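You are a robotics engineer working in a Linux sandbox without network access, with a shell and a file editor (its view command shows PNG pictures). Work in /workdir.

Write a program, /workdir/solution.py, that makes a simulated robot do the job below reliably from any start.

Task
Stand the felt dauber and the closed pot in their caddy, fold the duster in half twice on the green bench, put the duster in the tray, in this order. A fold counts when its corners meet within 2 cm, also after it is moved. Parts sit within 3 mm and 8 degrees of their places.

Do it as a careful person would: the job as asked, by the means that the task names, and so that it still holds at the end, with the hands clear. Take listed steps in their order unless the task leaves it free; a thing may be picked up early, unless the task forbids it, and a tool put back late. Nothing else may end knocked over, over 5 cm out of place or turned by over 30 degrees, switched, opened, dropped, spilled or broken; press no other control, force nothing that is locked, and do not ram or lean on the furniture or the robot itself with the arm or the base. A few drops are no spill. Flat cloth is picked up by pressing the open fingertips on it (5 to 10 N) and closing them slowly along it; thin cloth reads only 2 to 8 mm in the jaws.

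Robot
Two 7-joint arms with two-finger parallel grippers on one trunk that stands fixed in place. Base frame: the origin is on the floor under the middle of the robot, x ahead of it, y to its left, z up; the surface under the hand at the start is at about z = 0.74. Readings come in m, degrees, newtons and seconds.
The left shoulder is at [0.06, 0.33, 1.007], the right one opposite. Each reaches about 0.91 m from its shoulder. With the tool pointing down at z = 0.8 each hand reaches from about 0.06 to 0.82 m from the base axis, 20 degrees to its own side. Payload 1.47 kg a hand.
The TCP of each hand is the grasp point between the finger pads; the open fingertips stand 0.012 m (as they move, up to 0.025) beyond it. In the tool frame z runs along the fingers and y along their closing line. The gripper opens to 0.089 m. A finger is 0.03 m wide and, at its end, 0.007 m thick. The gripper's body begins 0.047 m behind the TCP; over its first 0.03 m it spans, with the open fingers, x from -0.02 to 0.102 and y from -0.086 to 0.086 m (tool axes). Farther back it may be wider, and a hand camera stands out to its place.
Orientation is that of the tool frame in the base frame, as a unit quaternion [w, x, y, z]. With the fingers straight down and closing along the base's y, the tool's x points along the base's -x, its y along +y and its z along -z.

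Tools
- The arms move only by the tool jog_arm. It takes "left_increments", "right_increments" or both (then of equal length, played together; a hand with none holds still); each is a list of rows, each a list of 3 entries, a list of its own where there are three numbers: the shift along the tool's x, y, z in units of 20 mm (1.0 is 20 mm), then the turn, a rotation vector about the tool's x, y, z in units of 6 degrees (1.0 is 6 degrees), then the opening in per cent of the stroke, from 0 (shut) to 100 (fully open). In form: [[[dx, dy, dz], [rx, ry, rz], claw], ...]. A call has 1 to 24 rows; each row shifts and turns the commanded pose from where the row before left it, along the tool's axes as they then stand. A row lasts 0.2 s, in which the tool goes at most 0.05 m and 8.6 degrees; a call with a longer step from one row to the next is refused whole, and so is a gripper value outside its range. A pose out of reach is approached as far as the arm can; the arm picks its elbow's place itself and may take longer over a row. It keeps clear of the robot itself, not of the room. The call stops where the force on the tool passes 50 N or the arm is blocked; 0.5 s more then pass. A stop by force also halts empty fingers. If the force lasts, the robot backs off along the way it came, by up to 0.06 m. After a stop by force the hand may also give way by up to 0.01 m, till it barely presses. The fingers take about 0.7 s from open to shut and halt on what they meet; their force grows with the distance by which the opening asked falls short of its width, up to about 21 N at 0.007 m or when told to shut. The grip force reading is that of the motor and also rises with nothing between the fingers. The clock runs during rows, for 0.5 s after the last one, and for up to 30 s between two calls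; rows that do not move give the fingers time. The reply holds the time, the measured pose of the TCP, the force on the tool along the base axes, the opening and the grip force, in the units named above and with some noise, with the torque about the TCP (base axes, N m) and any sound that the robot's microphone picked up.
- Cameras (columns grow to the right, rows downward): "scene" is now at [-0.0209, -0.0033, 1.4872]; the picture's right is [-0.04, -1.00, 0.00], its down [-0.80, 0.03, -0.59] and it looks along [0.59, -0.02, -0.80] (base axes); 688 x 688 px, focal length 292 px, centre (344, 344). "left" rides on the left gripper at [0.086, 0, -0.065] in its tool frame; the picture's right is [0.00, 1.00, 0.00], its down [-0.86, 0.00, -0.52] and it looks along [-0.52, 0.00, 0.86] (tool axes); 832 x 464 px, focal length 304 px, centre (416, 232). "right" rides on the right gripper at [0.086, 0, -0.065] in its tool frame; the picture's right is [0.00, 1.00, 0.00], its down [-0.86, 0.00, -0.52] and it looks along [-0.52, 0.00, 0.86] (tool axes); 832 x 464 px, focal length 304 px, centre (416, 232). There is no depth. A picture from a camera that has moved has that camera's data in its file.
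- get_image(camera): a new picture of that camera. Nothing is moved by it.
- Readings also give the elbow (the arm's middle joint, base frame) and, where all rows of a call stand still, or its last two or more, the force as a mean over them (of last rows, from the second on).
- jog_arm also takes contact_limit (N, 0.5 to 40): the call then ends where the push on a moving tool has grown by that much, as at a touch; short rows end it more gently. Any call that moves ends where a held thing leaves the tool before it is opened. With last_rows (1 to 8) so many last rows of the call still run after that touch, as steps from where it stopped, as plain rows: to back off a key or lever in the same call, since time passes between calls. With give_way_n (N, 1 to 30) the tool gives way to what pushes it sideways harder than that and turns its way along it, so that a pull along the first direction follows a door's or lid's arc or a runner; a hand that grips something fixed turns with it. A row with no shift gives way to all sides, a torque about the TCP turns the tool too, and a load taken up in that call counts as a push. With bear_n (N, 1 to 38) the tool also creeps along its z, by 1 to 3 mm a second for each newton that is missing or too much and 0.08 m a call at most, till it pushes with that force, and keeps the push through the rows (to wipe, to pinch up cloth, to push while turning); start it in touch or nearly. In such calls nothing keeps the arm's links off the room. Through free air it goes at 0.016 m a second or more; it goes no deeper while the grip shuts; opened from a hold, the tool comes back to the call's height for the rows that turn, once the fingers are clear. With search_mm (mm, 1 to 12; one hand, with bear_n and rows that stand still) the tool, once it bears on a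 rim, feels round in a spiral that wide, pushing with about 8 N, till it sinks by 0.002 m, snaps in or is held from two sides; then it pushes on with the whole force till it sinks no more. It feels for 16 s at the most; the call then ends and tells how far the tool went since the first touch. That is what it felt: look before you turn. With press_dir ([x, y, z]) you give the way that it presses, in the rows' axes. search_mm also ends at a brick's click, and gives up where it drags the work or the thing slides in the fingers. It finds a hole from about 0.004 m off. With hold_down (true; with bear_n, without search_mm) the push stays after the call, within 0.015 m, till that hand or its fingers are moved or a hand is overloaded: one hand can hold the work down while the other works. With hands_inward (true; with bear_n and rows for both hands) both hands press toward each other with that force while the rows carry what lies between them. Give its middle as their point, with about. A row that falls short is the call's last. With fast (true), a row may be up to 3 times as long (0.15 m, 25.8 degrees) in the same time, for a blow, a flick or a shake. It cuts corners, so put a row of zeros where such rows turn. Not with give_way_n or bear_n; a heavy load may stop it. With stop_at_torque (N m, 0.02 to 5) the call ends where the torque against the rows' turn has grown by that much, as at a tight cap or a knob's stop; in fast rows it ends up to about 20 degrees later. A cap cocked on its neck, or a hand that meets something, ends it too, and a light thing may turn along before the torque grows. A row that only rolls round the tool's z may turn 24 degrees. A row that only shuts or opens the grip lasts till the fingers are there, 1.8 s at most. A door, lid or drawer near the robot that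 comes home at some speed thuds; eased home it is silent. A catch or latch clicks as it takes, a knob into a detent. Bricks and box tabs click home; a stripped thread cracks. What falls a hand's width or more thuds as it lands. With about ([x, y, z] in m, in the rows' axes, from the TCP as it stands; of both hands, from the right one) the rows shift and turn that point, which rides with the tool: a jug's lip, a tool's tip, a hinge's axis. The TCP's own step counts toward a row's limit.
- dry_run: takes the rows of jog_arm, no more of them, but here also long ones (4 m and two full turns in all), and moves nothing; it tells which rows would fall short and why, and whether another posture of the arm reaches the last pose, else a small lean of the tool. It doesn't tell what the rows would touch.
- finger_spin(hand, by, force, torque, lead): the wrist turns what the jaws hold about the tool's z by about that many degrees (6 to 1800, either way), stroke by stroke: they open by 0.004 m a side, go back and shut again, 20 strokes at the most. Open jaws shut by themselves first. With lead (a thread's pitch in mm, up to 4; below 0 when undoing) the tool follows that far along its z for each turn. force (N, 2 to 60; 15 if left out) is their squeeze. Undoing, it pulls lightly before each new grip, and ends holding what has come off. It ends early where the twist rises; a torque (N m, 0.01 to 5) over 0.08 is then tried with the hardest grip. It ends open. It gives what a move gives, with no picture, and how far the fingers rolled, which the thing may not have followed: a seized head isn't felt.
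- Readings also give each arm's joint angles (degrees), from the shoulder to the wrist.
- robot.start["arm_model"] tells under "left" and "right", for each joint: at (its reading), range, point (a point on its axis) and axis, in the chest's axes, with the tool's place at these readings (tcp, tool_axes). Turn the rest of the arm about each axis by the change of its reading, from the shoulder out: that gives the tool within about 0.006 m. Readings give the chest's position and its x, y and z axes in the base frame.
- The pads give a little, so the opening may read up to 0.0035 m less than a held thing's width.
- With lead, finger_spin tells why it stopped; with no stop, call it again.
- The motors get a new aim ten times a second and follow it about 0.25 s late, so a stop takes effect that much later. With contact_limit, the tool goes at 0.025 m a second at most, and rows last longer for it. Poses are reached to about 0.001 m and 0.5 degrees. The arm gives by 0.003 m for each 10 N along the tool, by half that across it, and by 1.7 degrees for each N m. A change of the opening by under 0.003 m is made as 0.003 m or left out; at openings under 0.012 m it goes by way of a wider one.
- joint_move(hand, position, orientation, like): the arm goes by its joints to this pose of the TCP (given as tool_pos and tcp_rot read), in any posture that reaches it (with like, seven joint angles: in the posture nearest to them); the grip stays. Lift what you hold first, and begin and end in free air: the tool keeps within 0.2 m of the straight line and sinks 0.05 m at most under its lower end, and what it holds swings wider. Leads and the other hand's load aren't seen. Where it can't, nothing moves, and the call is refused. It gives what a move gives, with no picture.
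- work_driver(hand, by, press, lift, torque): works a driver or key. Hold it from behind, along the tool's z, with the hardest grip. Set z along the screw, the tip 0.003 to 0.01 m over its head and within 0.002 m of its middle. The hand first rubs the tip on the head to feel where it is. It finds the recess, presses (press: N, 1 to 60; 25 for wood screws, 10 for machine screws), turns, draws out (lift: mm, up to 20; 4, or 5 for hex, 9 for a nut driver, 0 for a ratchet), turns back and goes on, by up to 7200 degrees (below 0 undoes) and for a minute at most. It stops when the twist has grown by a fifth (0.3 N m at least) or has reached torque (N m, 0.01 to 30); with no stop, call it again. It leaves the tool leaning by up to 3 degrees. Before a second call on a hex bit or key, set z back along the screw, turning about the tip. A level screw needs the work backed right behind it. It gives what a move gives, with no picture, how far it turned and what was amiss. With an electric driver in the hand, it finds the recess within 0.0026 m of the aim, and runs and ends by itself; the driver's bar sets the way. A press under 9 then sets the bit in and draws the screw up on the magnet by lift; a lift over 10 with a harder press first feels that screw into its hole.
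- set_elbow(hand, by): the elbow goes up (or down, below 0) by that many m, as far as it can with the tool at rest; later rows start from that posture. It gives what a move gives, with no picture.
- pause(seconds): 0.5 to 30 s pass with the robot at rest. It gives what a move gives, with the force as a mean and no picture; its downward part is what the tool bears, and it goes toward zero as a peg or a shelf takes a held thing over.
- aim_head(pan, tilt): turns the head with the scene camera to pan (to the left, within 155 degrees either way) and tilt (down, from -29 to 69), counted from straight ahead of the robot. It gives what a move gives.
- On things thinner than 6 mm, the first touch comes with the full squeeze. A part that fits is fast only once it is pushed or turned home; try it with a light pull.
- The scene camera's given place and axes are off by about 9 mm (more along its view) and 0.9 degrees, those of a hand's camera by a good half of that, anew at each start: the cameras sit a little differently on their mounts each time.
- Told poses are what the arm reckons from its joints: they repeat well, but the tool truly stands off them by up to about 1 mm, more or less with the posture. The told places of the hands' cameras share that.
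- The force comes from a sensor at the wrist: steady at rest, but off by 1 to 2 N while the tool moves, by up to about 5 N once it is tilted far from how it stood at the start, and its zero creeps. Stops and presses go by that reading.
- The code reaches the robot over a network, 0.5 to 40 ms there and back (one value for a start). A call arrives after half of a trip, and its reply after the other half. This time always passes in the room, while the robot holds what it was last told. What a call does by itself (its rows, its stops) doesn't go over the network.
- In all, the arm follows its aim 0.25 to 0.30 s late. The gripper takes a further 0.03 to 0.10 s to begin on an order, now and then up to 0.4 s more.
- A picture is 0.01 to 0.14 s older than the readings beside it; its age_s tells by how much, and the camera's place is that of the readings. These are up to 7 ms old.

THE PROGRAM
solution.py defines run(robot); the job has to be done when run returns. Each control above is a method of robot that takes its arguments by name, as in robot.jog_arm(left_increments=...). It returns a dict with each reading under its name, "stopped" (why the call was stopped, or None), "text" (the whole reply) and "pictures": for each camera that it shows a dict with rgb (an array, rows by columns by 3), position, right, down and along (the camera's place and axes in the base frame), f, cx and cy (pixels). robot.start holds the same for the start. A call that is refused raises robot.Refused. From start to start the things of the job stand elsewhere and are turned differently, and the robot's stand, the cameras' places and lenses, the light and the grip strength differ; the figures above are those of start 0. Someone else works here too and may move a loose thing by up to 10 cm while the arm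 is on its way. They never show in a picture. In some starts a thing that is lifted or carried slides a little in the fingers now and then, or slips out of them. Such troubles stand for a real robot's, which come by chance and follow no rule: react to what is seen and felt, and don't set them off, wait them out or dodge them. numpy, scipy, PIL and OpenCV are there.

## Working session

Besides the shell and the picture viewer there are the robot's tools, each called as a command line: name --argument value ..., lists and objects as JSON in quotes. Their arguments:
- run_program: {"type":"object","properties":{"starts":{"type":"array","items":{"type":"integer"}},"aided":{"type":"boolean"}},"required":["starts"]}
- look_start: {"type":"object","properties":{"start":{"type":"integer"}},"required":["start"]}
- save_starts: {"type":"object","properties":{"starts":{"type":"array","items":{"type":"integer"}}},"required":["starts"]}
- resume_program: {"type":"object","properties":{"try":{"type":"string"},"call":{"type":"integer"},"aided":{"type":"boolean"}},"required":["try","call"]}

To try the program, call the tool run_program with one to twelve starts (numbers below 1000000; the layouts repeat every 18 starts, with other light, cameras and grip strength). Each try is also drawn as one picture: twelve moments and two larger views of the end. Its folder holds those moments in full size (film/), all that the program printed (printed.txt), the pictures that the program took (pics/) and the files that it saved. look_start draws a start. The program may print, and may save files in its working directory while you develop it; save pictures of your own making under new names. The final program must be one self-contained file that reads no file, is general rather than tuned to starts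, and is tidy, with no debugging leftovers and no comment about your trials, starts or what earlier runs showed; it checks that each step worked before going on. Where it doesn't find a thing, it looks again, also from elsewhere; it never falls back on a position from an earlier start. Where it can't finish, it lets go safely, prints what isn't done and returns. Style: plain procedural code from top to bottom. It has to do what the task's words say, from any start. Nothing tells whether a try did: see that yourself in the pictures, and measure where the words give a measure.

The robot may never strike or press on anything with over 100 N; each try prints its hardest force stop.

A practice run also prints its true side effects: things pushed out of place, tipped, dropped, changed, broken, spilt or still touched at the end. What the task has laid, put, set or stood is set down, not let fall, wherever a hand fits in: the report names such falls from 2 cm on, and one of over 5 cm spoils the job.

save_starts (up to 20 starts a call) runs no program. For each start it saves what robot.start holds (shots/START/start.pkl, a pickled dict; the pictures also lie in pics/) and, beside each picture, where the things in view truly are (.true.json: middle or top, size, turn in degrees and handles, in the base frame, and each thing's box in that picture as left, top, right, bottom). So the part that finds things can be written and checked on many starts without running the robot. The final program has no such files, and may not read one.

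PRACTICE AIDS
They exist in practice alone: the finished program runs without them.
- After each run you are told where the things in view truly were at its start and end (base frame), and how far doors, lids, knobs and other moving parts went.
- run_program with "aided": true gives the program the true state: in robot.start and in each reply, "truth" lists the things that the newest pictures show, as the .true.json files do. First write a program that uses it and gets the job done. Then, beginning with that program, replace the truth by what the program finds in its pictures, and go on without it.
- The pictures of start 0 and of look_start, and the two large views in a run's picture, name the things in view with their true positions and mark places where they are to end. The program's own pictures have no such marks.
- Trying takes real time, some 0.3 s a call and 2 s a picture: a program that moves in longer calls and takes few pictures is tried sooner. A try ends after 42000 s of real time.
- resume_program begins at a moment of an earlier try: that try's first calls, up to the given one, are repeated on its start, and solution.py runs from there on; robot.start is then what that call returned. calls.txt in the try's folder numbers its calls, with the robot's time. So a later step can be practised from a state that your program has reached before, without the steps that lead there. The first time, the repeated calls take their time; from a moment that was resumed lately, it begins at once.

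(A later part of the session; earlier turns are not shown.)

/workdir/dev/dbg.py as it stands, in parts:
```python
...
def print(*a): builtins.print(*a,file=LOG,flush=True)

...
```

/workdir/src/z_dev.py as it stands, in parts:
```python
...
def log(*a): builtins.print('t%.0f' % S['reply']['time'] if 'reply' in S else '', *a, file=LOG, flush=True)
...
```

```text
truly, at the end (base frame, m): caddy middle [0.401, -0.1, 0.748], turned -90.0 degrees; turned pot middle [0.401, -0.071, 0.763], turned 39.0 degrees; turned lid middle [0.402, -0.071, 0.79], turned -110.0 degrees; felt dauber middle [0.401, -0.143, 0.771], turned 22.0 degrees; duster middle [0.592, -0.095, 0.749], its own corners [[0.523, -0.029, 0.753], [0.522, -0.015, 0.753], [0.521, -0.017, 0.754], [0.514, -0.027, 0.753]], 26% lying open; green bench top [0.59, -0.22, 0.74], turned 180.0 degrees; tray top [0.589, -0.086, 0.745], turned -80.0 degrees; fan shaft middle [0.308, -0.684, 0.825], turned -90.0 degrees; maple pillar middle [0.362, -0.417, 0.822], turned -90.0 degrees; red tape gun middle [0.454, 0.55, 0.769], turned 0.0 degrees; turned tree middle [0.308, -0.543, 0.783], turned -90.0 degrees; turned tree middle [0.308, -0.59, 0.783], turned -90.0 degrees; turned tree middle [0.308, -0.496, 0.783], turned -90.0 degrees; turned tree middle [0.308, -0.637, 0.783], turned -90.0 degrees; maple pillar middle [0.362, -0.369, 0.822], turned -90.0 degrees; pyramid base middle [0.495, -0.54, 0.755], turned -90.0 degrees
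truly, parts that move: postal carton back wall turns from 90 (shut) to 0 (open) degrees: 178 at the start, 178 to 178 on the way, 178 at the end; postal carton back bottom flap turns from 90 (shut) to 0 (open) degrees: 0 at the start, 0 to 0 on the way, 0 at the end; postal carton back top flap turns from 90 (shut) to 0 (open) degrees: 0 at the start, 0 to 0 on the way, 0 at the end
Done.

start 364: the program ran to its end; ended at 450 s after 264 calls; force stops 0; side effects: none; picture: runs/188_start364/film.png
truly, at the start (base frame, m): caddy middle [0.517, -0.281, 0.748], turned -90.0 degrees; turned pot middle [0.507, -0.072, 0.759], turned 168.0 degrees; turned lid middle [0.422, -0.22, 0.756], turned -19.0 degrees; felt dauber middle [0.38, -0.343, 0.767], turned 67.0 degrees; duster middle [0.518, 0.072, 0.76], its own corners [[0.546, 0.123, 0.741], [0.608, 0.043, 0.754], [0.413, 0.011, 0.741], [0.496, 0.153, 0.742]], 26% lying open; green bench top [0.69, -0.37, 0.74], turned 180.0 degrees; tray top [0.699, -0.223, 0.745], turned -75.0 degrees; maple pillar middle [0.462, -0.423, 0.822], turned -90.0 degrees; maple pillar middle [0.462, -0.471, 0.822], turned -90.0 degrees; red candle middle [0.408, -0.423, 0.78], turned -90.0 degrees; red candle middle [0.408, -0.471, 0.78], turned -90.0 degrees; maple pillar middle [0.462, -0.519, 0.822], turned -90.0 degrees; red candle middle [0.408, -0.519, 0.78], turned -90.0 degrees; pillar rack middle [0.435, -0.495, 0.752], turned -90.0 degrees; maple pillar middle [0.462, -0.567, 0.822], turned -90.0 degrees; red candle middle [0.408, -0.567, 0.78], turned -90.0 degrees
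truly, at the end (base frame, m): caddy middle [0.519, -0.281, 0.748], turned -90.0 degrees; turned pot middle [0.52, -0.253, 0.763], turned 168.0 degrees; turned lid middle [0.52, -0.253, 0.79], turned -19.0 degrees; felt dauber middle [0.519, -0.324, 0.771], turned 67.0 degrees; duster middle [0.702, -0.225, 0.748], its own corners [[0.63, -0.161, 0.751], [0.625, -0.149, 0.746], [0.621, -0.153, 0.746], [0.626, -0.155, 0.747]], 26% lying open; green bench top [0.69, -0.37, 0.74], turned 180.0 degrees; tray top [0.699, -0.223, 0.745], turned -75.0 degrees; maple pillar middle [0.462, -0.567, 0.822], turned -90.0 degrees; maple pillar middle [0.462, -0.519, 0.822], turned -90.0 degrees; maple pillar middle [0.462, -0.471, 0.822], turned -90.0 degrees; maple pillar middle [0.462, -0.423, 0.822], turned -90.0 degrees; red candle middle [0.408, -0.567, 0.78], turned -90.0 degrees; red candle middle [0.408, -0.519, 0.78], turned -90.0 degrees; turned tree middle [0.408, -0.646, 0.783], turned -90.0 degrees; red candle middle [0.408, -0.471, 0.78], turned -90.0 degrees; turned tree middle [0.408, -0.693, 0.783], turned -90.0 degrees
truly, parts that move: postal carton right bottom flap turns from 90 (shut) to 0 (open) degrees: -0 at the start, -0 to -0 on the way, -0 at the end; postal carton back bottom flap turns from 90 (shut) to 0 (open) degrees: 0 at the start, 0 to 0 on the way, 0 at the end; postal carton right wall turns from 90 (shut) to 0 (open) degrees: 2 at the start, 2 to 2 on the way, 2 at the end; postal carton back wall turns from 90 (shut) to 0 (open) degrees: 178 at the start, 178 to 178 on the way, 178 at the end; postal carton back top flap turns from 90 (shut) to 0 (open) degrees: 0 at the start, 0 to 0 on the way, 0 at the end; postal carton front bottom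 flap turns from 90 (shut) to 0 (open) degrees: 0 at the start, 0 to 0 on the way, 0 at the end; postal carton left bottom flap turns from 90 (shut) to 0 (open) degrees: 0 at the start, 0 to 0 on the way, 0 at the end; postal carton left wall turns from 90 (shut) to 0 (open) degrees: 2 at the start, 2 to 2 on the way, 2 at the end
Done.

start 365: the program ran to its end; ended at 494 s after 280 calls; force stops 0; side effects: none; picture: runs/188_start365/film.png
truly, at the start (base frame, m): caddy middle [0.511, -0.266, 0.748], turned -82.0 degrees; turned pot middle [0.378, -0.12, 0.759], turned 31.0 degrees; turned lid middle [0.373, -0.261, 0.756], turned -38.0 degrees; felt dauber middle [0.516, -0.116, 0.767], turned -38.0 degrees; duster middle [0.598, 0.041, 0.76], its own corners [[0.625, 0.08, 0.742], [0.69, 0.018, 0.755], [0.502, -0.021, 0.741], [0.567, 0.115, 0.742]], 26% lying open; green bench top [0.69, -0.37, 0.74], turned -180.0 degrees; tray top [0.707, -0.244, 0.745], turned -70.0 degrees; maple pillar middle [0.462, -0.423, 0.822], turned -90.0 degrees; red candle middle [0.408, -0.423, 0.78], turned -90.0 degrees; maple pillar middle [0.462, -0.471, 0.822], turned -90.0 degrees; red candle middle [0.408, -0.471, 0.78], turned -90.0 degrees; maple pillar middle [0.462, -0.519, 0.822], turned -90.0 degrees; red candle middle [0.408, -0.519, 0.78], turned -90.0 degrees; pillar rack middle [0.435, -0.495, 0.752], turned -90.0 degrees; maple pillar middle [0.462, -0.567, 0.822], turned -90.0 degrees; red candle middle [0.408, -0.567, 0.78], turned -90.0 degrees
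truly, at the end (base frame, m): caddy middle [0.513, -0.267, 0.748], turned -83.0 degrees; turned pot middle [0.51, -0.24, 0.763], turned 31.0 degrees; turned lid middle [0.51, -0.24, 0.79], turned -37.0 degrees; felt dauber middle [0.519, -0.31, 0.771], turned -39.0 degrees; duster middle [0.696, -0.269, 0.75], its own corners [[0.614, -0.213, 0.75], [0.607, -0.209, 0.747], [0.607, -0.216, 0.747], [0.607, -0.217, 0.748]], 25% lying open; green bench top [0.69, -0.37, 0.74], turned -180.0 degrees; tray top [0.707, -0.244, 0.745], turned -70.0 degrees; maple pillar middle [0.462, -0.567, 0.822], turned -90.0 degrees; maple pillar middle [0.462, -0.519, 0.822], turned -90.0 degrees; maple pillar middle [0.462, -0.471, 0.822], turned -90.0 degrees; maple pillar middle [0.462, -0.423, 0.822], turned -90.0 degrees; red candle middle [0.408, -0.567, 0.78], turned -90.0 degrees; red candle middle [0.408, -0.519, 0.78], turned -90.0 degrees; turned tree middle [0.408, -0.646, 0.783], turned -90.0 degrees; red candle middle [0.408, -0.471, 0.78], turned -90.0 degrees; turned tree middle [0.408, -0.693, 0.783], turned -90.0 degrees
truly, parts that move: postal carton right bottom flap turns from 90 (shut) to 0 (open) degrees: -0 at the start, -0 to -0 on the way, -0 at the end; postal carton back bottom flap turns from 90 (shut) to 0 (open) degrees: 0 at the start, 0 to 0 on the way, 0 at the end; postal carton back wall turns from 90 (shut) to 0 (open) degrees: 178 at the start, 178 to 178 on the way, 178 at the end; postal carton back top flap turns from 90 (shut) to 0 (open) degrees: 0 at the start, 0 to 0 on the way, 0 at the end; postal carton front bottom flap turns from 90 (shut) to 0 (open) degrees: 0 at the start, 0 to 0 on the way, 0 at the end; postal carton left bottom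 flap turns from 90 (shut) to 0 (open) degrees: 0 at the start, 0 to 0 on the way, 0 at the end; postal carton left wall turns from 90 (shut) to 0 (open) degrees: 2 at the start, 2 to 2 on the way, 2 at the end; postal carton left top flap turns from 90 (shut) to 0 (open) degrees: 0 at the start, 0 to 0 on the way, 0 at the end
Done.

start 366: the program ran to its end; ended at 525 s after 287 calls; force stops 0; side effects: none; picture: runs/188_start366/film.png
truly, at the start (base frame, m): caddy middle [0.502, -0.127, 0.748], turned -113.0 degrees; turned pot middle [0.394, -0.167, 0.759], turned 98.0 degrees; turned lid middle [0.402, -0.294, 0.756], turned -164.0 degrees; felt dauber middle [0.409, -0.109, 0.767], turned 7.0 degrees; duster middle [0.532, 0.132, 0.764], its own corners [[0.552, 0.165, 0.74], [0.623, 0.13, 0.757], [0.443, 0.057, 0.742], [0.479, 0.193, 0.741]], 25% lying open; green bench top [0.69, -0.32, 0.74], turned 180.0 degrees; tray top [0.704, -0.176, 0.745], turned -94.0 degrees; maple pillar middle [0.462, -0.373, 0.822], turned -90.0 degrees; maple pillar middle [0.462, -0.421, 0.822], turned -90.0 degrees; red candle middle [0.408, -0.373, 0.78], turned -90.0 degrees; red candle middle [0.408, -0.421, 0.78], turned -90.0 degrees; maple pillar middle [0.462, -0.469, 0.822], turned -90.0 degrees; red candle middle [0.408, -0.469, 0.78], turned -90.0 degrees; pillar rack middle [0.435, -0.445, 0.752], turned -90.0 degrees; maple pillar middle [0.462, -0.517, 0.822], turned -90.0 degrees; red candle middle [0.408, -0.517, 0.78], turned -90.0 degrees
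truly, at the end (base frame, m): caddy middle [0.502, -0.126, 0.748], turned -113.0 degrees; turned pot middle [0.513, -0.1, 0.763], turned 98.0 degrees; turned lid middle [0.513, -0.099, 0.79], turned -164.0 degrees; felt dauber middle [0.486, -0.165, 0.771], turned 8.0 degrees; duster middle [0.702, -0.19, 0.749], its own corners [[0.674, -0.086, 0.747], [0.672, -0.09, 0.748], [0.678, -0.095, 0.755], [0.674, -0.085, 0.746]], 26% lying open; green bench top [0.69, -0.32, 0.74], turned 180.0 degrees; tray top [0.705, -0.18, 0.745], turned -94.0 degrees; maple pillar middle [0.462, -0.517, 0.822], turned -90.0 degrees; maple pillar middle [0.462, -0.469, 0.822], turned -90.0 degrees; maple pillar middle [0.462, -0.421, 0.822], turned -90.0 degrees; turned tree middle [0.408, -0.596, 0.783], turned -90.0 degrees; red candle middle [0.408, -0.517, 0.78], turned -90.0 degrees; turned tree middle [0.408, -0.643, 0.783], turned -90.0 degrees; red candle middle [0.408, -0.469, 0.78], turned -90.0 degrees; fan shaft middle [0.408, -0.784, 0.825], turned -90.0 degrees; maple pillar middle [0.462, -0.373, 0.822], turned -90.0 degrees
truly, parts that move: postal carton right bottom flap turns from 90 (shut) to 0 (open) degrees: -0 at the start, -0 to -0 on the way, -0 at the end; postal carton back bottom flap turns from 90 (shut) to 0 (open) degrees: 0 at the start, 0 to 0 on the way, 0 at the end; postal carton right wall turns from 90 (shut) to 0 (open) degrees: 2 at the start, 2 to 2 on the way, 2 at the end; postal carton back wall turns from 90 (shut) to 0 (open) degrees: 178 at the start, 178 to 178 on the way, 178 at the end; postal carton right top flap turns from 90 (shut) to 0 (open) degrees: -0 at the start, -0 to -0 on the way, -0 at the end; postal carton back top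 flap turns from 90 (shut) to 0 (open) degrees: 0 at the start, 0 to 0 on the way, 0 at the end; postal carton front bottom flap turns from 90 (shut) to 0 (open) degrees: 0 at the start, 0 to 0 on the way, 0 at the end; postal carton left bottom flap turns from 90 (shut) to 0 (open) degrees: 0 at the start, 0 to 0 on the way, 0 at the end
Done.

start 367: the program ran to its end; ended at 439 s after 256 calls; force stops 0; side effects: none; picture: runs/188_start367/film.png
truly, at the start (base frame, m): caddy middle [0.339, -0.058, 0.748], turned 94.0 degrees; turned pot middle [0.253, -0.005, 0.759], turned 162.0 degrees; turned lid middle [0.343, -0.228, 0.756], turned 124.0 degrees; felt dauber middle [0.246, -0.236, 0.767], turned 8.0 degrees; duster middle [0.428, 0.191, 0.76], its own corners [[0.462, 0.236, 0.741], [0.516, 0.152, 0.756], [0.332, 0.146, 0.741], [0.406, 0.27, 0.742]], 26% lying open; green bench top [0.54, -0.27, 0.74], turned 180.0 degrees; tray top [0.563, -0.161, 0.745], turned -93.0 degrees; maple pillar middle [0.312, -0.323, 0.822], turned -90.0 degrees; maple pillar middle [0.312, -0.371, 0.822], turned -90.0 degrees; maple pillar middle [0.312, -0.419, 0.822], turned -90.0 degrees; red candle middle [0.258, -0.323, 0.78], turned -90.0 degrees; tray middle [0.563, -0.161, 0.755], turned -93.0 degrees; vane wheel middle [0.478, -0.38, 0.763], turned -90.0 degrees; red candle middle [0.258, -0.371, 0.78], turned -90.0 degrees; maple pillar middle [0.312, -0.467, 0.822], turned -90.0 degrees; pillar rack middle [0.285, -0.395, 0.752], turned -90.0 degrees
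truly, at the end (base frame, m): caddy middle [0.339, -0.058, 0.748], turned 94.0 degrees; turned pot middle [0.342, -0.085, 0.763], turned 162.0 degrees; turned lid middle [0.342, -0.085, 0.79], turned 124.0 degrees; felt dauber middle [0.336, -0.015, 0.771], turned 12.0 degrees; duster middle [0.568, -0.167, 0.748], its own corners [[0.537, -0.073, 0.749], [0.534, -0.068, 0.746], [0.531, -0.073, 0.746], [0.53, -0.066, 0.748]], 25% lying open; green bench top [0.54, -0.27, 0.74], turned 180.0 degrees; tray top [0.563, -0.162, 0.745], turned -93.0 degrees; maple pillar middle [0.312, -0.467, 0.822], turned -90.0 degrees; red tape gun middle [0.404, 0.5, 0.769], turned 0.0 degrees; maple pillar middle [0.312, -0.419, 0.822], turned -90.0 degrees; pyramid base middle [0.445, -0.59, 0.755], turned -90.0 degrees; fan shaft middle [0.258, -0.734, 0.825], turned -90.0 degrees; turned tree middle [0.258, -0.546, 0.783], turned -90.0 degrees; maple pillar middle [0.312, -0.371, 0.822], turned -90.0 degrees; turned tree middle [0.258, -0.593, 0.783], turned -90.0 degrees; turned tree middle [0.258, -0.64, 0.783], turned -90.0 degrees
truly, parts that move: postal carton right wall turns from 90 (shut) to 0 (open) degrees: 2 at the start, 2 to 2 on the way, 2 at the end; postal carton back wall turns from 90 (shut) to 0 (open) degrees: 178 at the start, 178 to 178 on the way, 178 at the end; postal carton back top flap turns from 90 (shut) to 0 (open) degrees: 0 at the start, 0 to 0 on the way, 0 at the end; postal carton right bottom flap turns from 90 (shut) to 0 (open) degrees: -0 at the start, -0 to -0 on the way, -0 at the end; postal carton back bottom flap turns from 90 (shut) to 0 (open) degrees: 0 at the start, 0 to 0 on the way, 0 at the end; postal carton left wall turns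 from 90 (shut) to 0 (open) degrees: 2 at the start, 2 to 2 on the way, 2 at the end; postal carton left top flap turns from 90 (shut) to 0 (open) degrees: 0 at the start, 0 to 0 on the way, 0 at the end
Done.

start 368: the program ran to its end; ended at 525 s after 289 calls; force stops 0; side effects: none; picture: runs/188_start368/film.png
truly, at the start (base frame, m): caddy middle [0.556, -0.334, 0.748], turned -90.0 degrees; turned pot middle [0.569, -0.099, 0.759], turned 23.0 degrees; turned lid middle [0.452, -0.361, 0.756], turned -164.0 degrees; felt dauber middle [0.513, -0.217, 0.767], turned -41.0 degrees; duster middle [0.57, 0.064, 0.757], its own corners [[0.614, 0.089, 0.741], [0.664, 0.023, 0.756], [0.46, 0.037, 0.741], [0.566, 0.152, 0.741]], 29% lying open; green bench top [0.74, -0.42, 0.74], turned -180.0 degrees; tray top [0.739, -0.305, 0.745], turned -83.0 degrees; maple pillar middle [0.512, -0.473, 0.822], turned -90.0 degrees; maple pillar middle [0.512, -0.521, 0.822], turned -90.0 degrees; red candle middle [0.458, -0.473, 0.78], turned -90.0 degrees; red candle middle [0.458, -0.521, 0.78], turned -90.0 degrees; maple pillar middle [0.512, -0.569, 0.822], turned -90.0 degrees; red candle middle [0.458, -0.569, 0.78], turned -90.0 degrees; maple pillar middle [0.512, -0.617, 0.822], turned -90.0 degrees; pillar rack middle [0.485, -0.545, 0.752], turned -90.0 degrees; red candle middle [0.458, -0.617, 0.78], turned -90.0 degrees
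truly, at the end (base frame, m): caddy middle [0.557, -0.335, 0.748], turned -90.0 degrees; turned pot middle [0.558, -0.307, 0.763], turned 23.0 degrees; turned lid middle [0.557, -0.307, 0.79], turned -164.0 degrees; felt dauber middle [0.557, -0.378, 0.771], turned -41.0 degrees; duster middle [0.731, -0.324, 0.749], its own corners [[0.665, -0.241, 0.747], [0.662, -0.24, 0.755], [0.666, -0.28, 0.748], [0.66, -0.249, 0.756]], 25% lying open; green bench top [0.74, -0.42, 0.74], turned -180.0 degrees; tray top [0.739, -0.306, 0.745], turned -83.0 degrees; maple pillar middle [0.512, -0.569, 0.822], turned -90.0 degrees; maple pillar middle [0.512, -0.521, 0.822], turned -90.0 degrees; maple pillar middle [0.512, -0.617, 0.822], turned -90.0 degrees; maple pillar middle [0.512, -0.473, 0.822], turned -90.0 degrees; red candle middle [0.458, -0.569, 0.78], turned -90.0 degrees; red candle middle [0.458, -0.521, 0.78], turned -90.0 degrees; red candle middle [0.458, -0.617, 0.78], turned -90.0 degrees; red candle middle [0.458, -0.473, 0.78], turned -90.0 degrees; turned tree middle [0.458, -0.696, 0.783], turned -90.0 degrees
truly, parts that move: postal carton right bottom flap turns from 90 (shut) to 0 (open) degrees: -0 at the start, -0 to -0 on the way, -0 at the end; postal carton back bottom flap turns from 90 (shut) to 0 (open) degrees: 0 at the start, 0 to 0 on the way, 0 at the end; postal carton back wall turns from 90 (shut) to 0 (open) degrees: 178 at the start, 178 to 178 on the way, 178 at the end; postal carton front bottom flap turns from 90 (shut) to 0 (open) degrees: 0 at the start, 0 to 0 on the way, 0 at the end; postal carton left bottom flap turns from 90 (shut) to 0 (open) degrees: 0 at the start, 0 to 0 on the way, 0 at the end; postal carton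 left wall turns from 90 (shut) to 0 (open) degrees: 2 at the start, 2 to 2 on the way, 2 at the end; postal carton back top flap turns from 90 (shut) to 0 (open) degrees: 0 at the start, 0 to 0 on the way, 0 at the end; postal carton left top flap turns from 90 (shut) to 0 (open) degrees: 0 at the start, 0 to 0 on the way, 0 at the end
Done.

start 369: the program ran to its end; ended at 1392 s after 699 calls; force stops 0; side effects: none; picture: runs/188_start369/film.png
truly, at the start (base frame, m): caddy middle [0.55, -0.15, 0.748], turned -90.0 degrees; turned pot middle [0.454, -0.072, 0.759], turned 52.0 degrees; turned lid middle [0.629, 0.04, 0.756], turned -150.0 degrees; felt dauber middle [0.463, -0.211, 0.767], turned 125.0 degrees; duster middle [0.57, 0.16, 0.759], its own corners [[0.598, 0.207, 0.743], [0.664, 0.144, 0.766], [0.479, 0.098, 0.741], [0.52, 0.248, 0.743]], 28% lying open; green bench top [0.74, -0.27, 0.74], turned 180.0 degrees; tray top [0.726, -0.149, 0.745], turned -101.0 degrees; maple pillar middle [0.512, -0.323, 0.822], turned -90.0 degrees; maple pillar middle [0.512, -0.371, 0.822], turned -90.0 degrees; red candle middle [0.458, -0.323, 0.78], turned -90.0 degrees; maple pillar middle [0.512, -0.419, 0.822], turned -90.0 degrees; red candle middle [0.458, -0.371, 0.78], turned -90.0 degrees; red candle middle [0.458, -0.419, 0.78], turned -90.0 degrees; maple pillar middle [0.512, -0.467, 0.822], turned -90.0 degrees; pillar rack middle [0.485, -0.395, 0.752], turned -90.0 degrees; red candle middle [0.458, -0.467, 0.78], turned -90.0 degrees
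truly, at the end (base frame, m): caddy middle [0.551, -0.15, 0.748], turned -90.0 degrees; turned pot middle [0.552, -0.122, 0.763], turned 52.0 degrees; turned lid middle [0.552, -0.122, 0.79], turned -149.0 degrees; felt dauber middle [0.552, -0.192, 0.771], turned 125.0 degrees; duster middle [0.734, -0.147, 0.749], its own corners [[0.693, -0.055, 0.762], [0.713, -0.047, 0.747], [0.707, -0.047, 0.746], [0.704, -0.061, 0.748]], 26% lying open; green bench top [0.74, -0.27, 0.74], turned 180.0 degrees; tray top [0.726, -0.149, 0.745], turned -101.0 degrees; fan shaft middle [0.458, -0.734, 0.825], turned -90.0 degrees; maple pillar middle [0.512, -0.467, 0.822], turned -90.0 degrees; turned tree middle [0.458, -0.546, 0.783], turned -90.0 degrees; turned tree middle [0.458, -0.593, 0.783], turned -90.0 degrees; turned tree middle [0.458, -0.64, 0.783], turned -90.0 degrees; maple pillar middle [0.512, -0.419, 0.822], turned -90.0 degrees; red candle middle [0.458, -0.467, 0.78], turned -90.0 degrees; turned tree middle [0.458, -0.687, 0.783], turned -90.0 degrees; red candle middle [0.458, -0.419, 0.78], turned -90.0 degrees
truly, parts that move: postal carton right bottom flap turns from 90 (shut) to 0 (open) degrees: -0 at the start, -0 to -0 on the way, -0 at the end; postal carton back bottom flap turns from 90 (shut) to 0 (open) degrees: 0 at the start, 0 to 0 on the way, 0 at the end; postal carton back wall turns from 90 (shut) to 0 (open) degrees: 178 at the start, 178 to 178 on the way, 178 at the end; postal carton back top flap turns from 90 (shut) to 0 (open) degrees: 0 at the start, 0 to 0 on the way, 0 at the end; postal carton front bottom flap turns from 90 (shut) to 0 (open) degrees: 0 at the start, 0 to 0 on the way, 0 at the end
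Not done: the duster is not seen to lie in the tray with its corners together.

start 370: the program ran to its end; ended at 598 s after 350 calls; force stops 0; side effects: none; picture: runs/188_start370/film.png
truly, at the start (base frame, m): caddy middle [0.469, -0.256, 0.748], turned -92.0 degrees; turned pot middle [0.392, -0.113, 0.759], turned -137.0 degrees; turned lid middle [0.342, -0.277, 0.756], turned -88.0 degrees; felt dauber middle [0.331, -0.351, 0.767], turned -37.0 degrees; duster middle [0.56, 0.101, 0.76], its own corners [[0.599, 0.137, 0.745], [0.66, 0.079, 0.76], [0.456, 0.049, 0.741], [0.549, 0.181, 0.743]], 28% lying open; green bench top [0.64, -0.37, 0.74], turned 180.0 degrees; tray top [0.647, -0.24, 0.745], turned -88.0 degrees; maple pillar middle [0.412, -0.423, 0.822], turned -90.0 degrees; maple pillar middle [0.412, -0.471, 0.822], turned -90.0 degrees; maple pillar middle [0.412, -0.519, 0.822], turned -90.0 degrees; maple pillar middle [0.412, -0.567, 0.822], turned -90.0 degrees; red candle middle [0.358, -0.423, 0.78], turned -90.0 degrees; red candle middle [0.358, -0.471, 0.78], turned -90.0 degrees; red candle middle [0.358, -0.519, 0.78], turned -90.0 degrees; pillar rack middle [0.385, -0.495, 0.752], turned -90.0 degrees; vane wheel middle [0.578, -0.48, 0.763], turned -90.0 degrees
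truly, at the end (base frame, m): caddy middle [0.469, -0.257, 0.748], turned -92.0 degrees; turned pot middle [0.47, -0.229, 0.763], turned -136.0 degrees; turned lid middle [0.47, -0.229, 0.79], turned -88.0 degrees; felt dauber middle [0.468, -0.3, 0.771], turned -37.0 degrees; duster middle [0.636, -0.255, 0.75], its own corners [[0.577, -0.176, 0.752], [0.566, -0.17, 0.757], [0.566, -0.177, 0.757], [0.577, -0.177, 0.751]], 25% lying open; green bench top [0.64, -0.37, 0.74], turned 180.0 degrees; tray top [0.647, -0.24, 0.745], turned -88.0 degrees; maple pillar middle [0.412, -0.567, 0.822], turned -90.0 degrees; maple pillar middle [0.412, -0.519, 0.822], turned -90.0 degrees; maple pillar middle [0.412, -0.471, 0.822], turned -90.0 degrees; maple pillar middle [0.412, -0.423, 0.822], turned -90.0 degrees; red candle middle [0.358, -0.567, 0.78], turned -90.0 degrees; red candle middle [0.358, -0.519, 0.78], turned -90.0 degrees; turned tree middle [0.358, -0.646, 0.783], turned -90.0 degrees; red candle middle [0.358, -0.471, 0.78], turned -90.0 degrees; postal carton back bottom flap middle [0.391, 0.6, 0.751], turned to 0.0 degrees (shut 90.0, open 0.0)
truly, parts that move: postal carton back bottom flap turns from 90 (shut) to 0 (open) degrees: 0 at the start, 0 to 0 on the way, 0 at the end; postal carton right bottom flap turns from 90 (shut) to 0 (open) degrees: -0 at the start, -0 to -0 on the way, -0 at the end; postal carton back wall turns from 90 (shut) to 0 (open) degrees: 178 at the start, 178 to 178 on the way, 178 at the end; postal carton back top flap turns from 90 (shut) to 0 (open) degrees: 0 at the start, 0 to 0 on the way, 0 at the end; postal carton front bottom flap turns from 90 (shut) to 0 (open) degrees: 0 at the start, 0 to 0 on the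 way, 0 at the end; postal carton left bottom flap turns from 90 (shut) to 0 (open) degrees: 0 at the start, 0 to 0 on the way, 0 at the end; postal carton left wall turns from 90 (shut) to 0 (open) degrees: 2 at the start, 2 to 2 on the way, 2 at the end; postal carton left top flap turns from 90 (shut) to 0 (open) degrees: 0 at the start, 0 to 0 on the way, 0 at the end
Done.

start 371: the program ran to its end; ended at 470 s after 276 calls; force stops 0; side effects: none; picture: runs/188_start371/film.png
truly, at the start (base frame, m): caddy middle [0.335, -0.141, 0.748], turned -95.0 degrees; turned pot middle [0.237, -0.301, 0.759], turned 61.0 degrees; turned lid middle [0.231, -0.189, 0.756], turned -128.0 degrees; felt dauber middle [0.345, -0.034, 0.767], turned 106.0 degrees; duster middle [0.373, 0.157, 0.758], its own corners [[0.406, 0.203, 0.741], [0.467, 0.12, 0.763], [0.27, 0.104, 0.741], [0.341, 0.233, 0.741]], 27% lying open; green bench top [0.54, -0.32, 0.74], turned 180.0 degrees; tray top [0.54, -0.164, 0.745], turned -68.0 degrees; maple pillar middle [0.312, -0.373, 0.822], turned -90.0 degrees; maple pillar middle [0.312, -0.421, 0.822], turned -90.0 degrees; maple pillar middle [0.312, -0.469, 0.822], turned -90.0 degrees; vane wheel middle [0.478, -0.43, 0.763], turned -90.0 degrees; red candle middle [0.258, -0.373, 0.78], turned -90.0 degrees; maple pillar middle [0.312, -0.517, 0.822], turned -90.0 degrees; tray middle [0.54, -0.164, 0.755], turned -68.0 degrees; pillar rack middle [0.285, -0.445, 0.752], turned -90.0 degrees; pyramid base middle [0.445, -0.64, 0.755], turned -90.0 degrees
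truly, at the end (base frame, m): caddy middle [0.336, -0.142, 0.748], turned -96.0 degrees; turned pot middle [0.34, -0.115, 0.763], turned 61.0 degrees; turned lid middle [0.339, -0.115, 0.79], turned -128.0 degrees; felt dauber middle [0.332, -0.184, 0.771], turned 105.0 degrees; duster middle [0.536, -0.19, 0.75], its own corners [[0.457, -0.137, 0.749], [0.441, -0.132, 0.748], [0.442, -0.137, 0.748], [0.454, -0.133, 0.748]], 25% lying open; green bench top [0.54, -0.32, 0.74], turned 180.0 degrees; tray top [0.541, -0.166, 0.745], turned -68.0 degrees; maple pillar middle [0.312, -0.517, 0.822], turned -90.0 degrees; maple pillar middle [0.312, -0.469, 0.822], turned -90.0 degrees; maple pillar middle [0.312, -0.421, 0.822], turned -90.0 degrees; red tape gun middle [0.404, 0.45, 0.769], turned 0.0 degrees; pyramid base middle [0.445, -0.64, 0.755], turned -90.0 degrees; maple pillar middle [0.312, -0.373, 0.822], turned -90.0 degrees; postal carton back wall middle [0.38, 0.65, 0.751], turned to 178.0 degrees (shut 90.0, open 0.0); turned tree middle [0.258, -0.596, 0.783], turned -90.0 degrees; postal carton back top flap middle [0.469, 0.65, 0.751], turned to 0.0 degrees (shut 90.0, open 0.0)
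truly, parts that move: postal carton right wall turns from 90 (shut) to 0 (open) degrees: 2 at the start, 2 to 2 on the way, 2 at the end; postal carton right top flap turns from 90 (shut) to 0 (open) degrees: -0 at the start, -0 to -0 on the way, -0 at the end; postal carton back wall turns from 90 (shut) to 0 (open) degrees: 178 at the start, 178 to 178 on the way, 178 at the end; postal carton back top flap turns from 90 (shut) to 0 (open) degrees: 0 at the start, 0 to 0 on the way, 0 at the end; postal carton right bottom flap turns from 90 (shut) to 0 (open) degrees: -0 at the start, -0 to -0 on the way, -0 at the end; postal carton back bottom flap turns from 90 (shut) to 0 (open) degrees: 0 at the start, 0 to 0 on the way, 0 at the end; postal carton left wall turns from 90 (shut) to 0 (open) degrees: 2 at the start, 2 to 2 on the way, 2 at the end; postal carton left top flap turns from 90 (shut) to 0 (open) degrees: 0 at the start, 0 to 0 on the way, 0 at the end
Done.
```

```bash
cd /workdir; python3 - <<'E'
import numpy as np
D={360:[[0.649,-0.138,0.746],[0.65,-0.137,0.747],[0.64,-0.148,0.748],[0.643,-0.148,0.752]],361:[[0.517,-0.167,0.749],[0.512,-0.167,0.746],[0.511,-0.171,0.747],[0.511,-0.165,0.748]],362:[[0.569,-0.146,0.752],[0.57,-0.13,0.746],[0.567,-0.135,0.752],[0.568,-0.147,0.751]],363:[[0.523,-0.029,0.753],[0.522,-0.015,0.753],[0.521,-0.017,0.754],[0.514,-0.027,0.753]],364:[[0.63,-0.161,0.751],[0.625,-0.149,0.746],[0.621,-0.153,0.746],[0.626,-0.155,0.747]],365:[[0.614,-0.213,0.75],[0.607,-0.209,0.747],[0.607,-0.216,0.747],[0.607,-0.217,0.748]],366:[[0.674,-0.086,0.747],[0.672,-0.09,0.748],[0.678,-0.095,0.755],[0.674,-0.085,0.746]],367:[[0.537,-0.073,0.749],[0.534,-0.068,0.746],[0.531,-0.073,0.746],[0.53,-0.066,0.748]],368:[[0.665,-0.241,0.747],[0.662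,-0.24,0.755],[0.666,-0.28,0.748],[0.66,-0.249,0.756]],369:[[0.693,-0.055,0.762],[0.713,-0.047,0.747],[0.707,-0.047,0.746],[0.704,-0.061,0.748]],370:[[0.577,-0.176,0.752],[0.566,-0.17,0.757],[0.566,-0.177,0.757],[0.577,-0.177,0.751]],371:[[0.457,-0.137,0.749],[0.441,-0.132,0.748],[0.442,-0.137,0.748],[0.454,-0.133,0.748]]}
print({k:float(round(1000*max(np.linalg.norm(np.array(a)-b) for a in v for b in v),1)) for k,v in D.items()})
E
cat > dev/sum.sh <<'E'
r=$1; shift; for s in "$@"; do echo "== $s"; sed -n "/${FROM:-patch}/,\$p" /workdir/runs/${r}_start$s/log.txt | grep -v -E "find|seated|STOW|pinch True|patch|span|GAP [0-9][0-9]?$|drape|DO_JOB" | sed -E 's/^t([0-9]+) +(FOLD_SHEET|LAY_IN_TRAY.*)/\2@\1/; s/^t[0-9]+ +//; s/^T A//; s/STOP jog_arm stopped in row [0-9]+ \((.).*\): (.{14}).*/STOP\1:\2/; s/gather/g/; s/([lr])([0-9.]+)>\2/\1\2/g; s/(lift_pair|abandon|hover_pair|straddle).*/\1/; s/SPREAD/SP/; s/ +$//; s/ears (T|F)[a-z]*/e\1/; s/False/d/g; s/True/u/g; s/, /,/g' | tr '\n' '|'; echo; done
E
sh dev/sum.sh 188 368 369; FROM=FOLD_SHEET sh dev/sum.sh 188 360 361 362 363 364 365 366 367 370 371; grep -E "STOP|False" runs/188_*/log.txt | grep -v -E "seated|sank and|ears|LAY_IN" | cut -c10-150
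```

```text
{360: 14.9, 361: 7.5, 362: 17.8, 363: 14.4, 364: 13.9, 365: 8.6, 366: 14.0, 367: 9.9, 368: 40.8, 369: 26.2, 370: 14.4, 371: 16.8}
== 368
0.30 142x216 s74|g l8.5 r2.3|SP|0.48 176x270 s78|g l4.0 r2.0|SP|0.71 234x281 s123|g l2.0 r6.8>2.0|SP|0.85 266x309 s9|TUG|1.01 310x313 s7|eT [] 0|g l2.0 r2.0|FOLD_SHEET@336|0.52 158x315 s4|EDGE42 10.1>4.0|FOLD_STRIP|0.26 159x160 s2|PAT|0.26 157x159 s2|GAP 310|IRON|0.26 158x160 s3|STAG 7 (7 -1)|EDGE56 3.6>3.6|DRAW_IN|0.26 156x165 s9|STAG 22 (21 7)|0.26 154x167 s10|STAG 11 (11 -3)|LAY_IN_TRAY u @515|
== 369
0.29 138x185 s102|g l1.6 r5.2|SP|0.60 217x261 s141|g l5.2 r2.0|SP|0.58 207x239 s156|g l4.8 r2.0|SP|0.84 274x299 s25|TUG|0.84 274x299 s27|g l2.0 r1.6|SP|0.85 261x312 s11|TUG|0.90 274x307 s100|TUG|0.99 311x312 s26|eF [(-46,27,d)] 0|TUG|0.97 311x311 s43|eF [(-48,36,d)] 0|g l2.0 r2.0|SP|0.80 250x314 s21|TUG|0.81 252x313 s13|g l0.0 r8.0>2.0|g l4.8|SP  OVER|0.67 210x299 s156|g l2.0 r2.0|SP|0.87 270x313 s10|TUG|0.94 293x311 s12|TUG|1.00 311x313 s9|eT [(-138,15,d)] 0.006|g l2.0 r2.0|FOLD_SHEET@729|0.51 155x318 s5|EDGE42 4.8>4.8|FOLD_STRIP|0.36 157x223 s57|g l5.6 r6.0|SP|0.28 109x185 s141|g l2.4 r2.0|SP|0.50 185x237 s110|g l10.4>10.8 r4.8|SP|0.32 117x216 s152|g l4.4 r2.4|SP|0.61 211x237 s138|g l2.0 r2.0|SP|0.83 259x306 s24|TUG|0.90 286x300 s17|TUG|1.00 310x310 s10|eT [] 0.006|g l2.0 r2.0|FOLD_SHEET@1165|0.52 158x322 s5|EDGE42 2.0>2.0|FOLD_STRIP|0.27 158x164 s8|PAT|0.26 159x160 s7|STAG 25 (15 -20)|IRON|0.27 158x164 s7|STAG 26 (16 -21)|EDGE56 3.2>3.2|0.26 157x160 s8|EDGE61 4.0>4.0|DRAW_IN|0.26 158x159 s6|STAG 28 (22 -17)|0.26 159x159 s6|STAG 26 (19 -18)|LAY_IN_TRAY d @1385|
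== 360
FOLD_SHEET@305|0.53 161x317 s3|EDGE42 4.3>4.3|FOLD_STRIP|0.26 158x158 s3|PAT|0.26 158x159 s2|STAG 6 (-2 5)|EDGE56 3.5>3.5|DRAW_IN|0.27 157x167 s10|STAG 17 (17 2)|0.26 157x163 s11|STAG 17 (14 -8)|LAY_IN_TRAY u @448|
== 361
FOLD_SHEET@400|0.53 160x319 s4|EDGE42 8.4>6.7|FOLD_STRIP|0.27 160x160 s2|PAT|0.27 160x161 s4|STAG 6 (-1 6)|EDGE56 3.1>3.1|0.26 158x159 s10|EDGE61 9.6>9.6|DRAW_IN|0.26 157x157 s8|STAG 4 (1 -4)|LAY_IN_TRAY u @542|
== 362
FOLD_SHEET@414|0.53 159x317 s5|EDGE42 12.4>48.5|FOLD_STRIP|0.52 157x316 s12|0.51 158x315 s5|EDGE47 6.0>6.0|FOLD_STRIP|0.27 161x162 s7|PAT|0.27 161x162 s4|STAG 15 (-12 8)|IRON|0.27 161x162 s3|STAG 14 (-13 5)|EDGE56 3.6>3.6|DRAW_IN|0.27 157x168 s9|STAG 20 (19 -4)|0.27 156x169 s7|STAG 18 (18 -5)|LAY_IN_TRAY u @615|
== 363
FOLD_SHEET@290|0.52 160x315 s11|EDGE42 5.2>5.2|FOLD_STRIP|0.26 159x159 s5|PAT|0.27 160x161 s5|STAG 7 (-3 6)|EDGE56 3.2>3.2|0.26 157x159 s17|EDGE61 3.6>3.6|DRAW_IN|0.26 158x163 s13|STAG 12 (12 -1)|LAY_IN_TRAY u @448|
== 364
FOLD_SHEET@261|0.52 158x317 s5|EDGE42 5.3>5.3|FOLD_STRIP|0.27 160x161 s7|PAT|0.27 161x162 s6|STAG 7 (1 7)|EDGE56 3.0>3.0|0.26 157x161 s10|EDGE61 8.4>8.4|DRAW_IN|0.26 155x163 s8|STAG 16 (14 -9)|0.26 156x158 s5|STAG 14 (13 -3)|LAY_IN_TRAY u @437|
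== 365
FOLD_SHEET@370|0.53 159x321 s6|EDGE42 2.8>2.8|FOLD_STRIP|0.27 159x164 s7|PAT|0.27 160x163 s7|STAG 10 (-9 3)|EDGE56 4.1>4.1|DRAW_IN|0.26 157x165 s11|STAG 8 (-7 5)|LAY_IN_TRAY u @483|
== 366
FOLD_SHEET@359|0.52 159x313 s4|EDGE42 7.9>4.3|FOLD_STRIP|0.27 158x162 s4|PAT|0.27 158x162 s6|STAG 20 (-17 10)|IRON|0.27 158x162 s4|STAG 10 (-7 6)|EDGE56 4.0>4.0|DRAW_IN|0.26 157x160 s9|STAG 10 (8 6)|LAY_IN_TRAY u @515|
== 367
FOLD_SHEET@322|0.53 159x318 s3|EDGE42 7.6>6.0|FOLD_STRIP|0.27 160x163 s4|PAT|0.27 160x163 s3|STAG 8 (-5 6)|EDGE56 3.7>3.7|DRAW_IN|0.26 156x159 s11|STAG 8 (-4 7)|LAY_IN_TRAY u @429|
== 370
FOLD_SHEET@392|0.53 160x320 s4|EDGE42 12.1>49.1|FOLD_STRIP|0.52 157x318 s25|0.51 158x317 s12|EDGE47 6.8>6.8|FOLD_STRIP|0.28 163x163 s5|PAT|0.28 162x163 s4|STAG 15 (-10 12)|IRON|0.27 162x163 s4|STAG 16 (-10 12)|EDGE56 3.6>3.6|DRAW_IN|0.25 153x157 s17|GAP 310|0.25 152x156 s15|STAG 12 (-1 12)|LAY_IN_TRAY u @588|
== 371
FOLD_SHEET@350|0.53 158x318 s4|EDGE42 7.1>6.8|FOLD_STRIP|0.27 157x164 s6|PAT|0.27 160x164 s5|STAG 10 (-1 10)|EDGE56 4.1>4.1|DRAW_IN|0.26 156x163 s8|STAG 12 (3 11)|LAY_IN_TRAY u @460|
start365/log.txt:t124   STOP jog_arm stopped in row 4 (left hand): the held thing left the tool; the commanded pose is now the measured one
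start365/log.txt:t125  lift_pair False (660 36 821) w0.0 | (510 -40 822) w2.0
start367/log.txt:t231   STOP jog_arm stopped in row 7 (left hand): the arm was blocked; the commanded pose is now the measured one
```

```bash
cd /workdir; python3 dev/uv.py 188 225 368:-16:-2 369:-34: && echo ok
```

```text
ok
```

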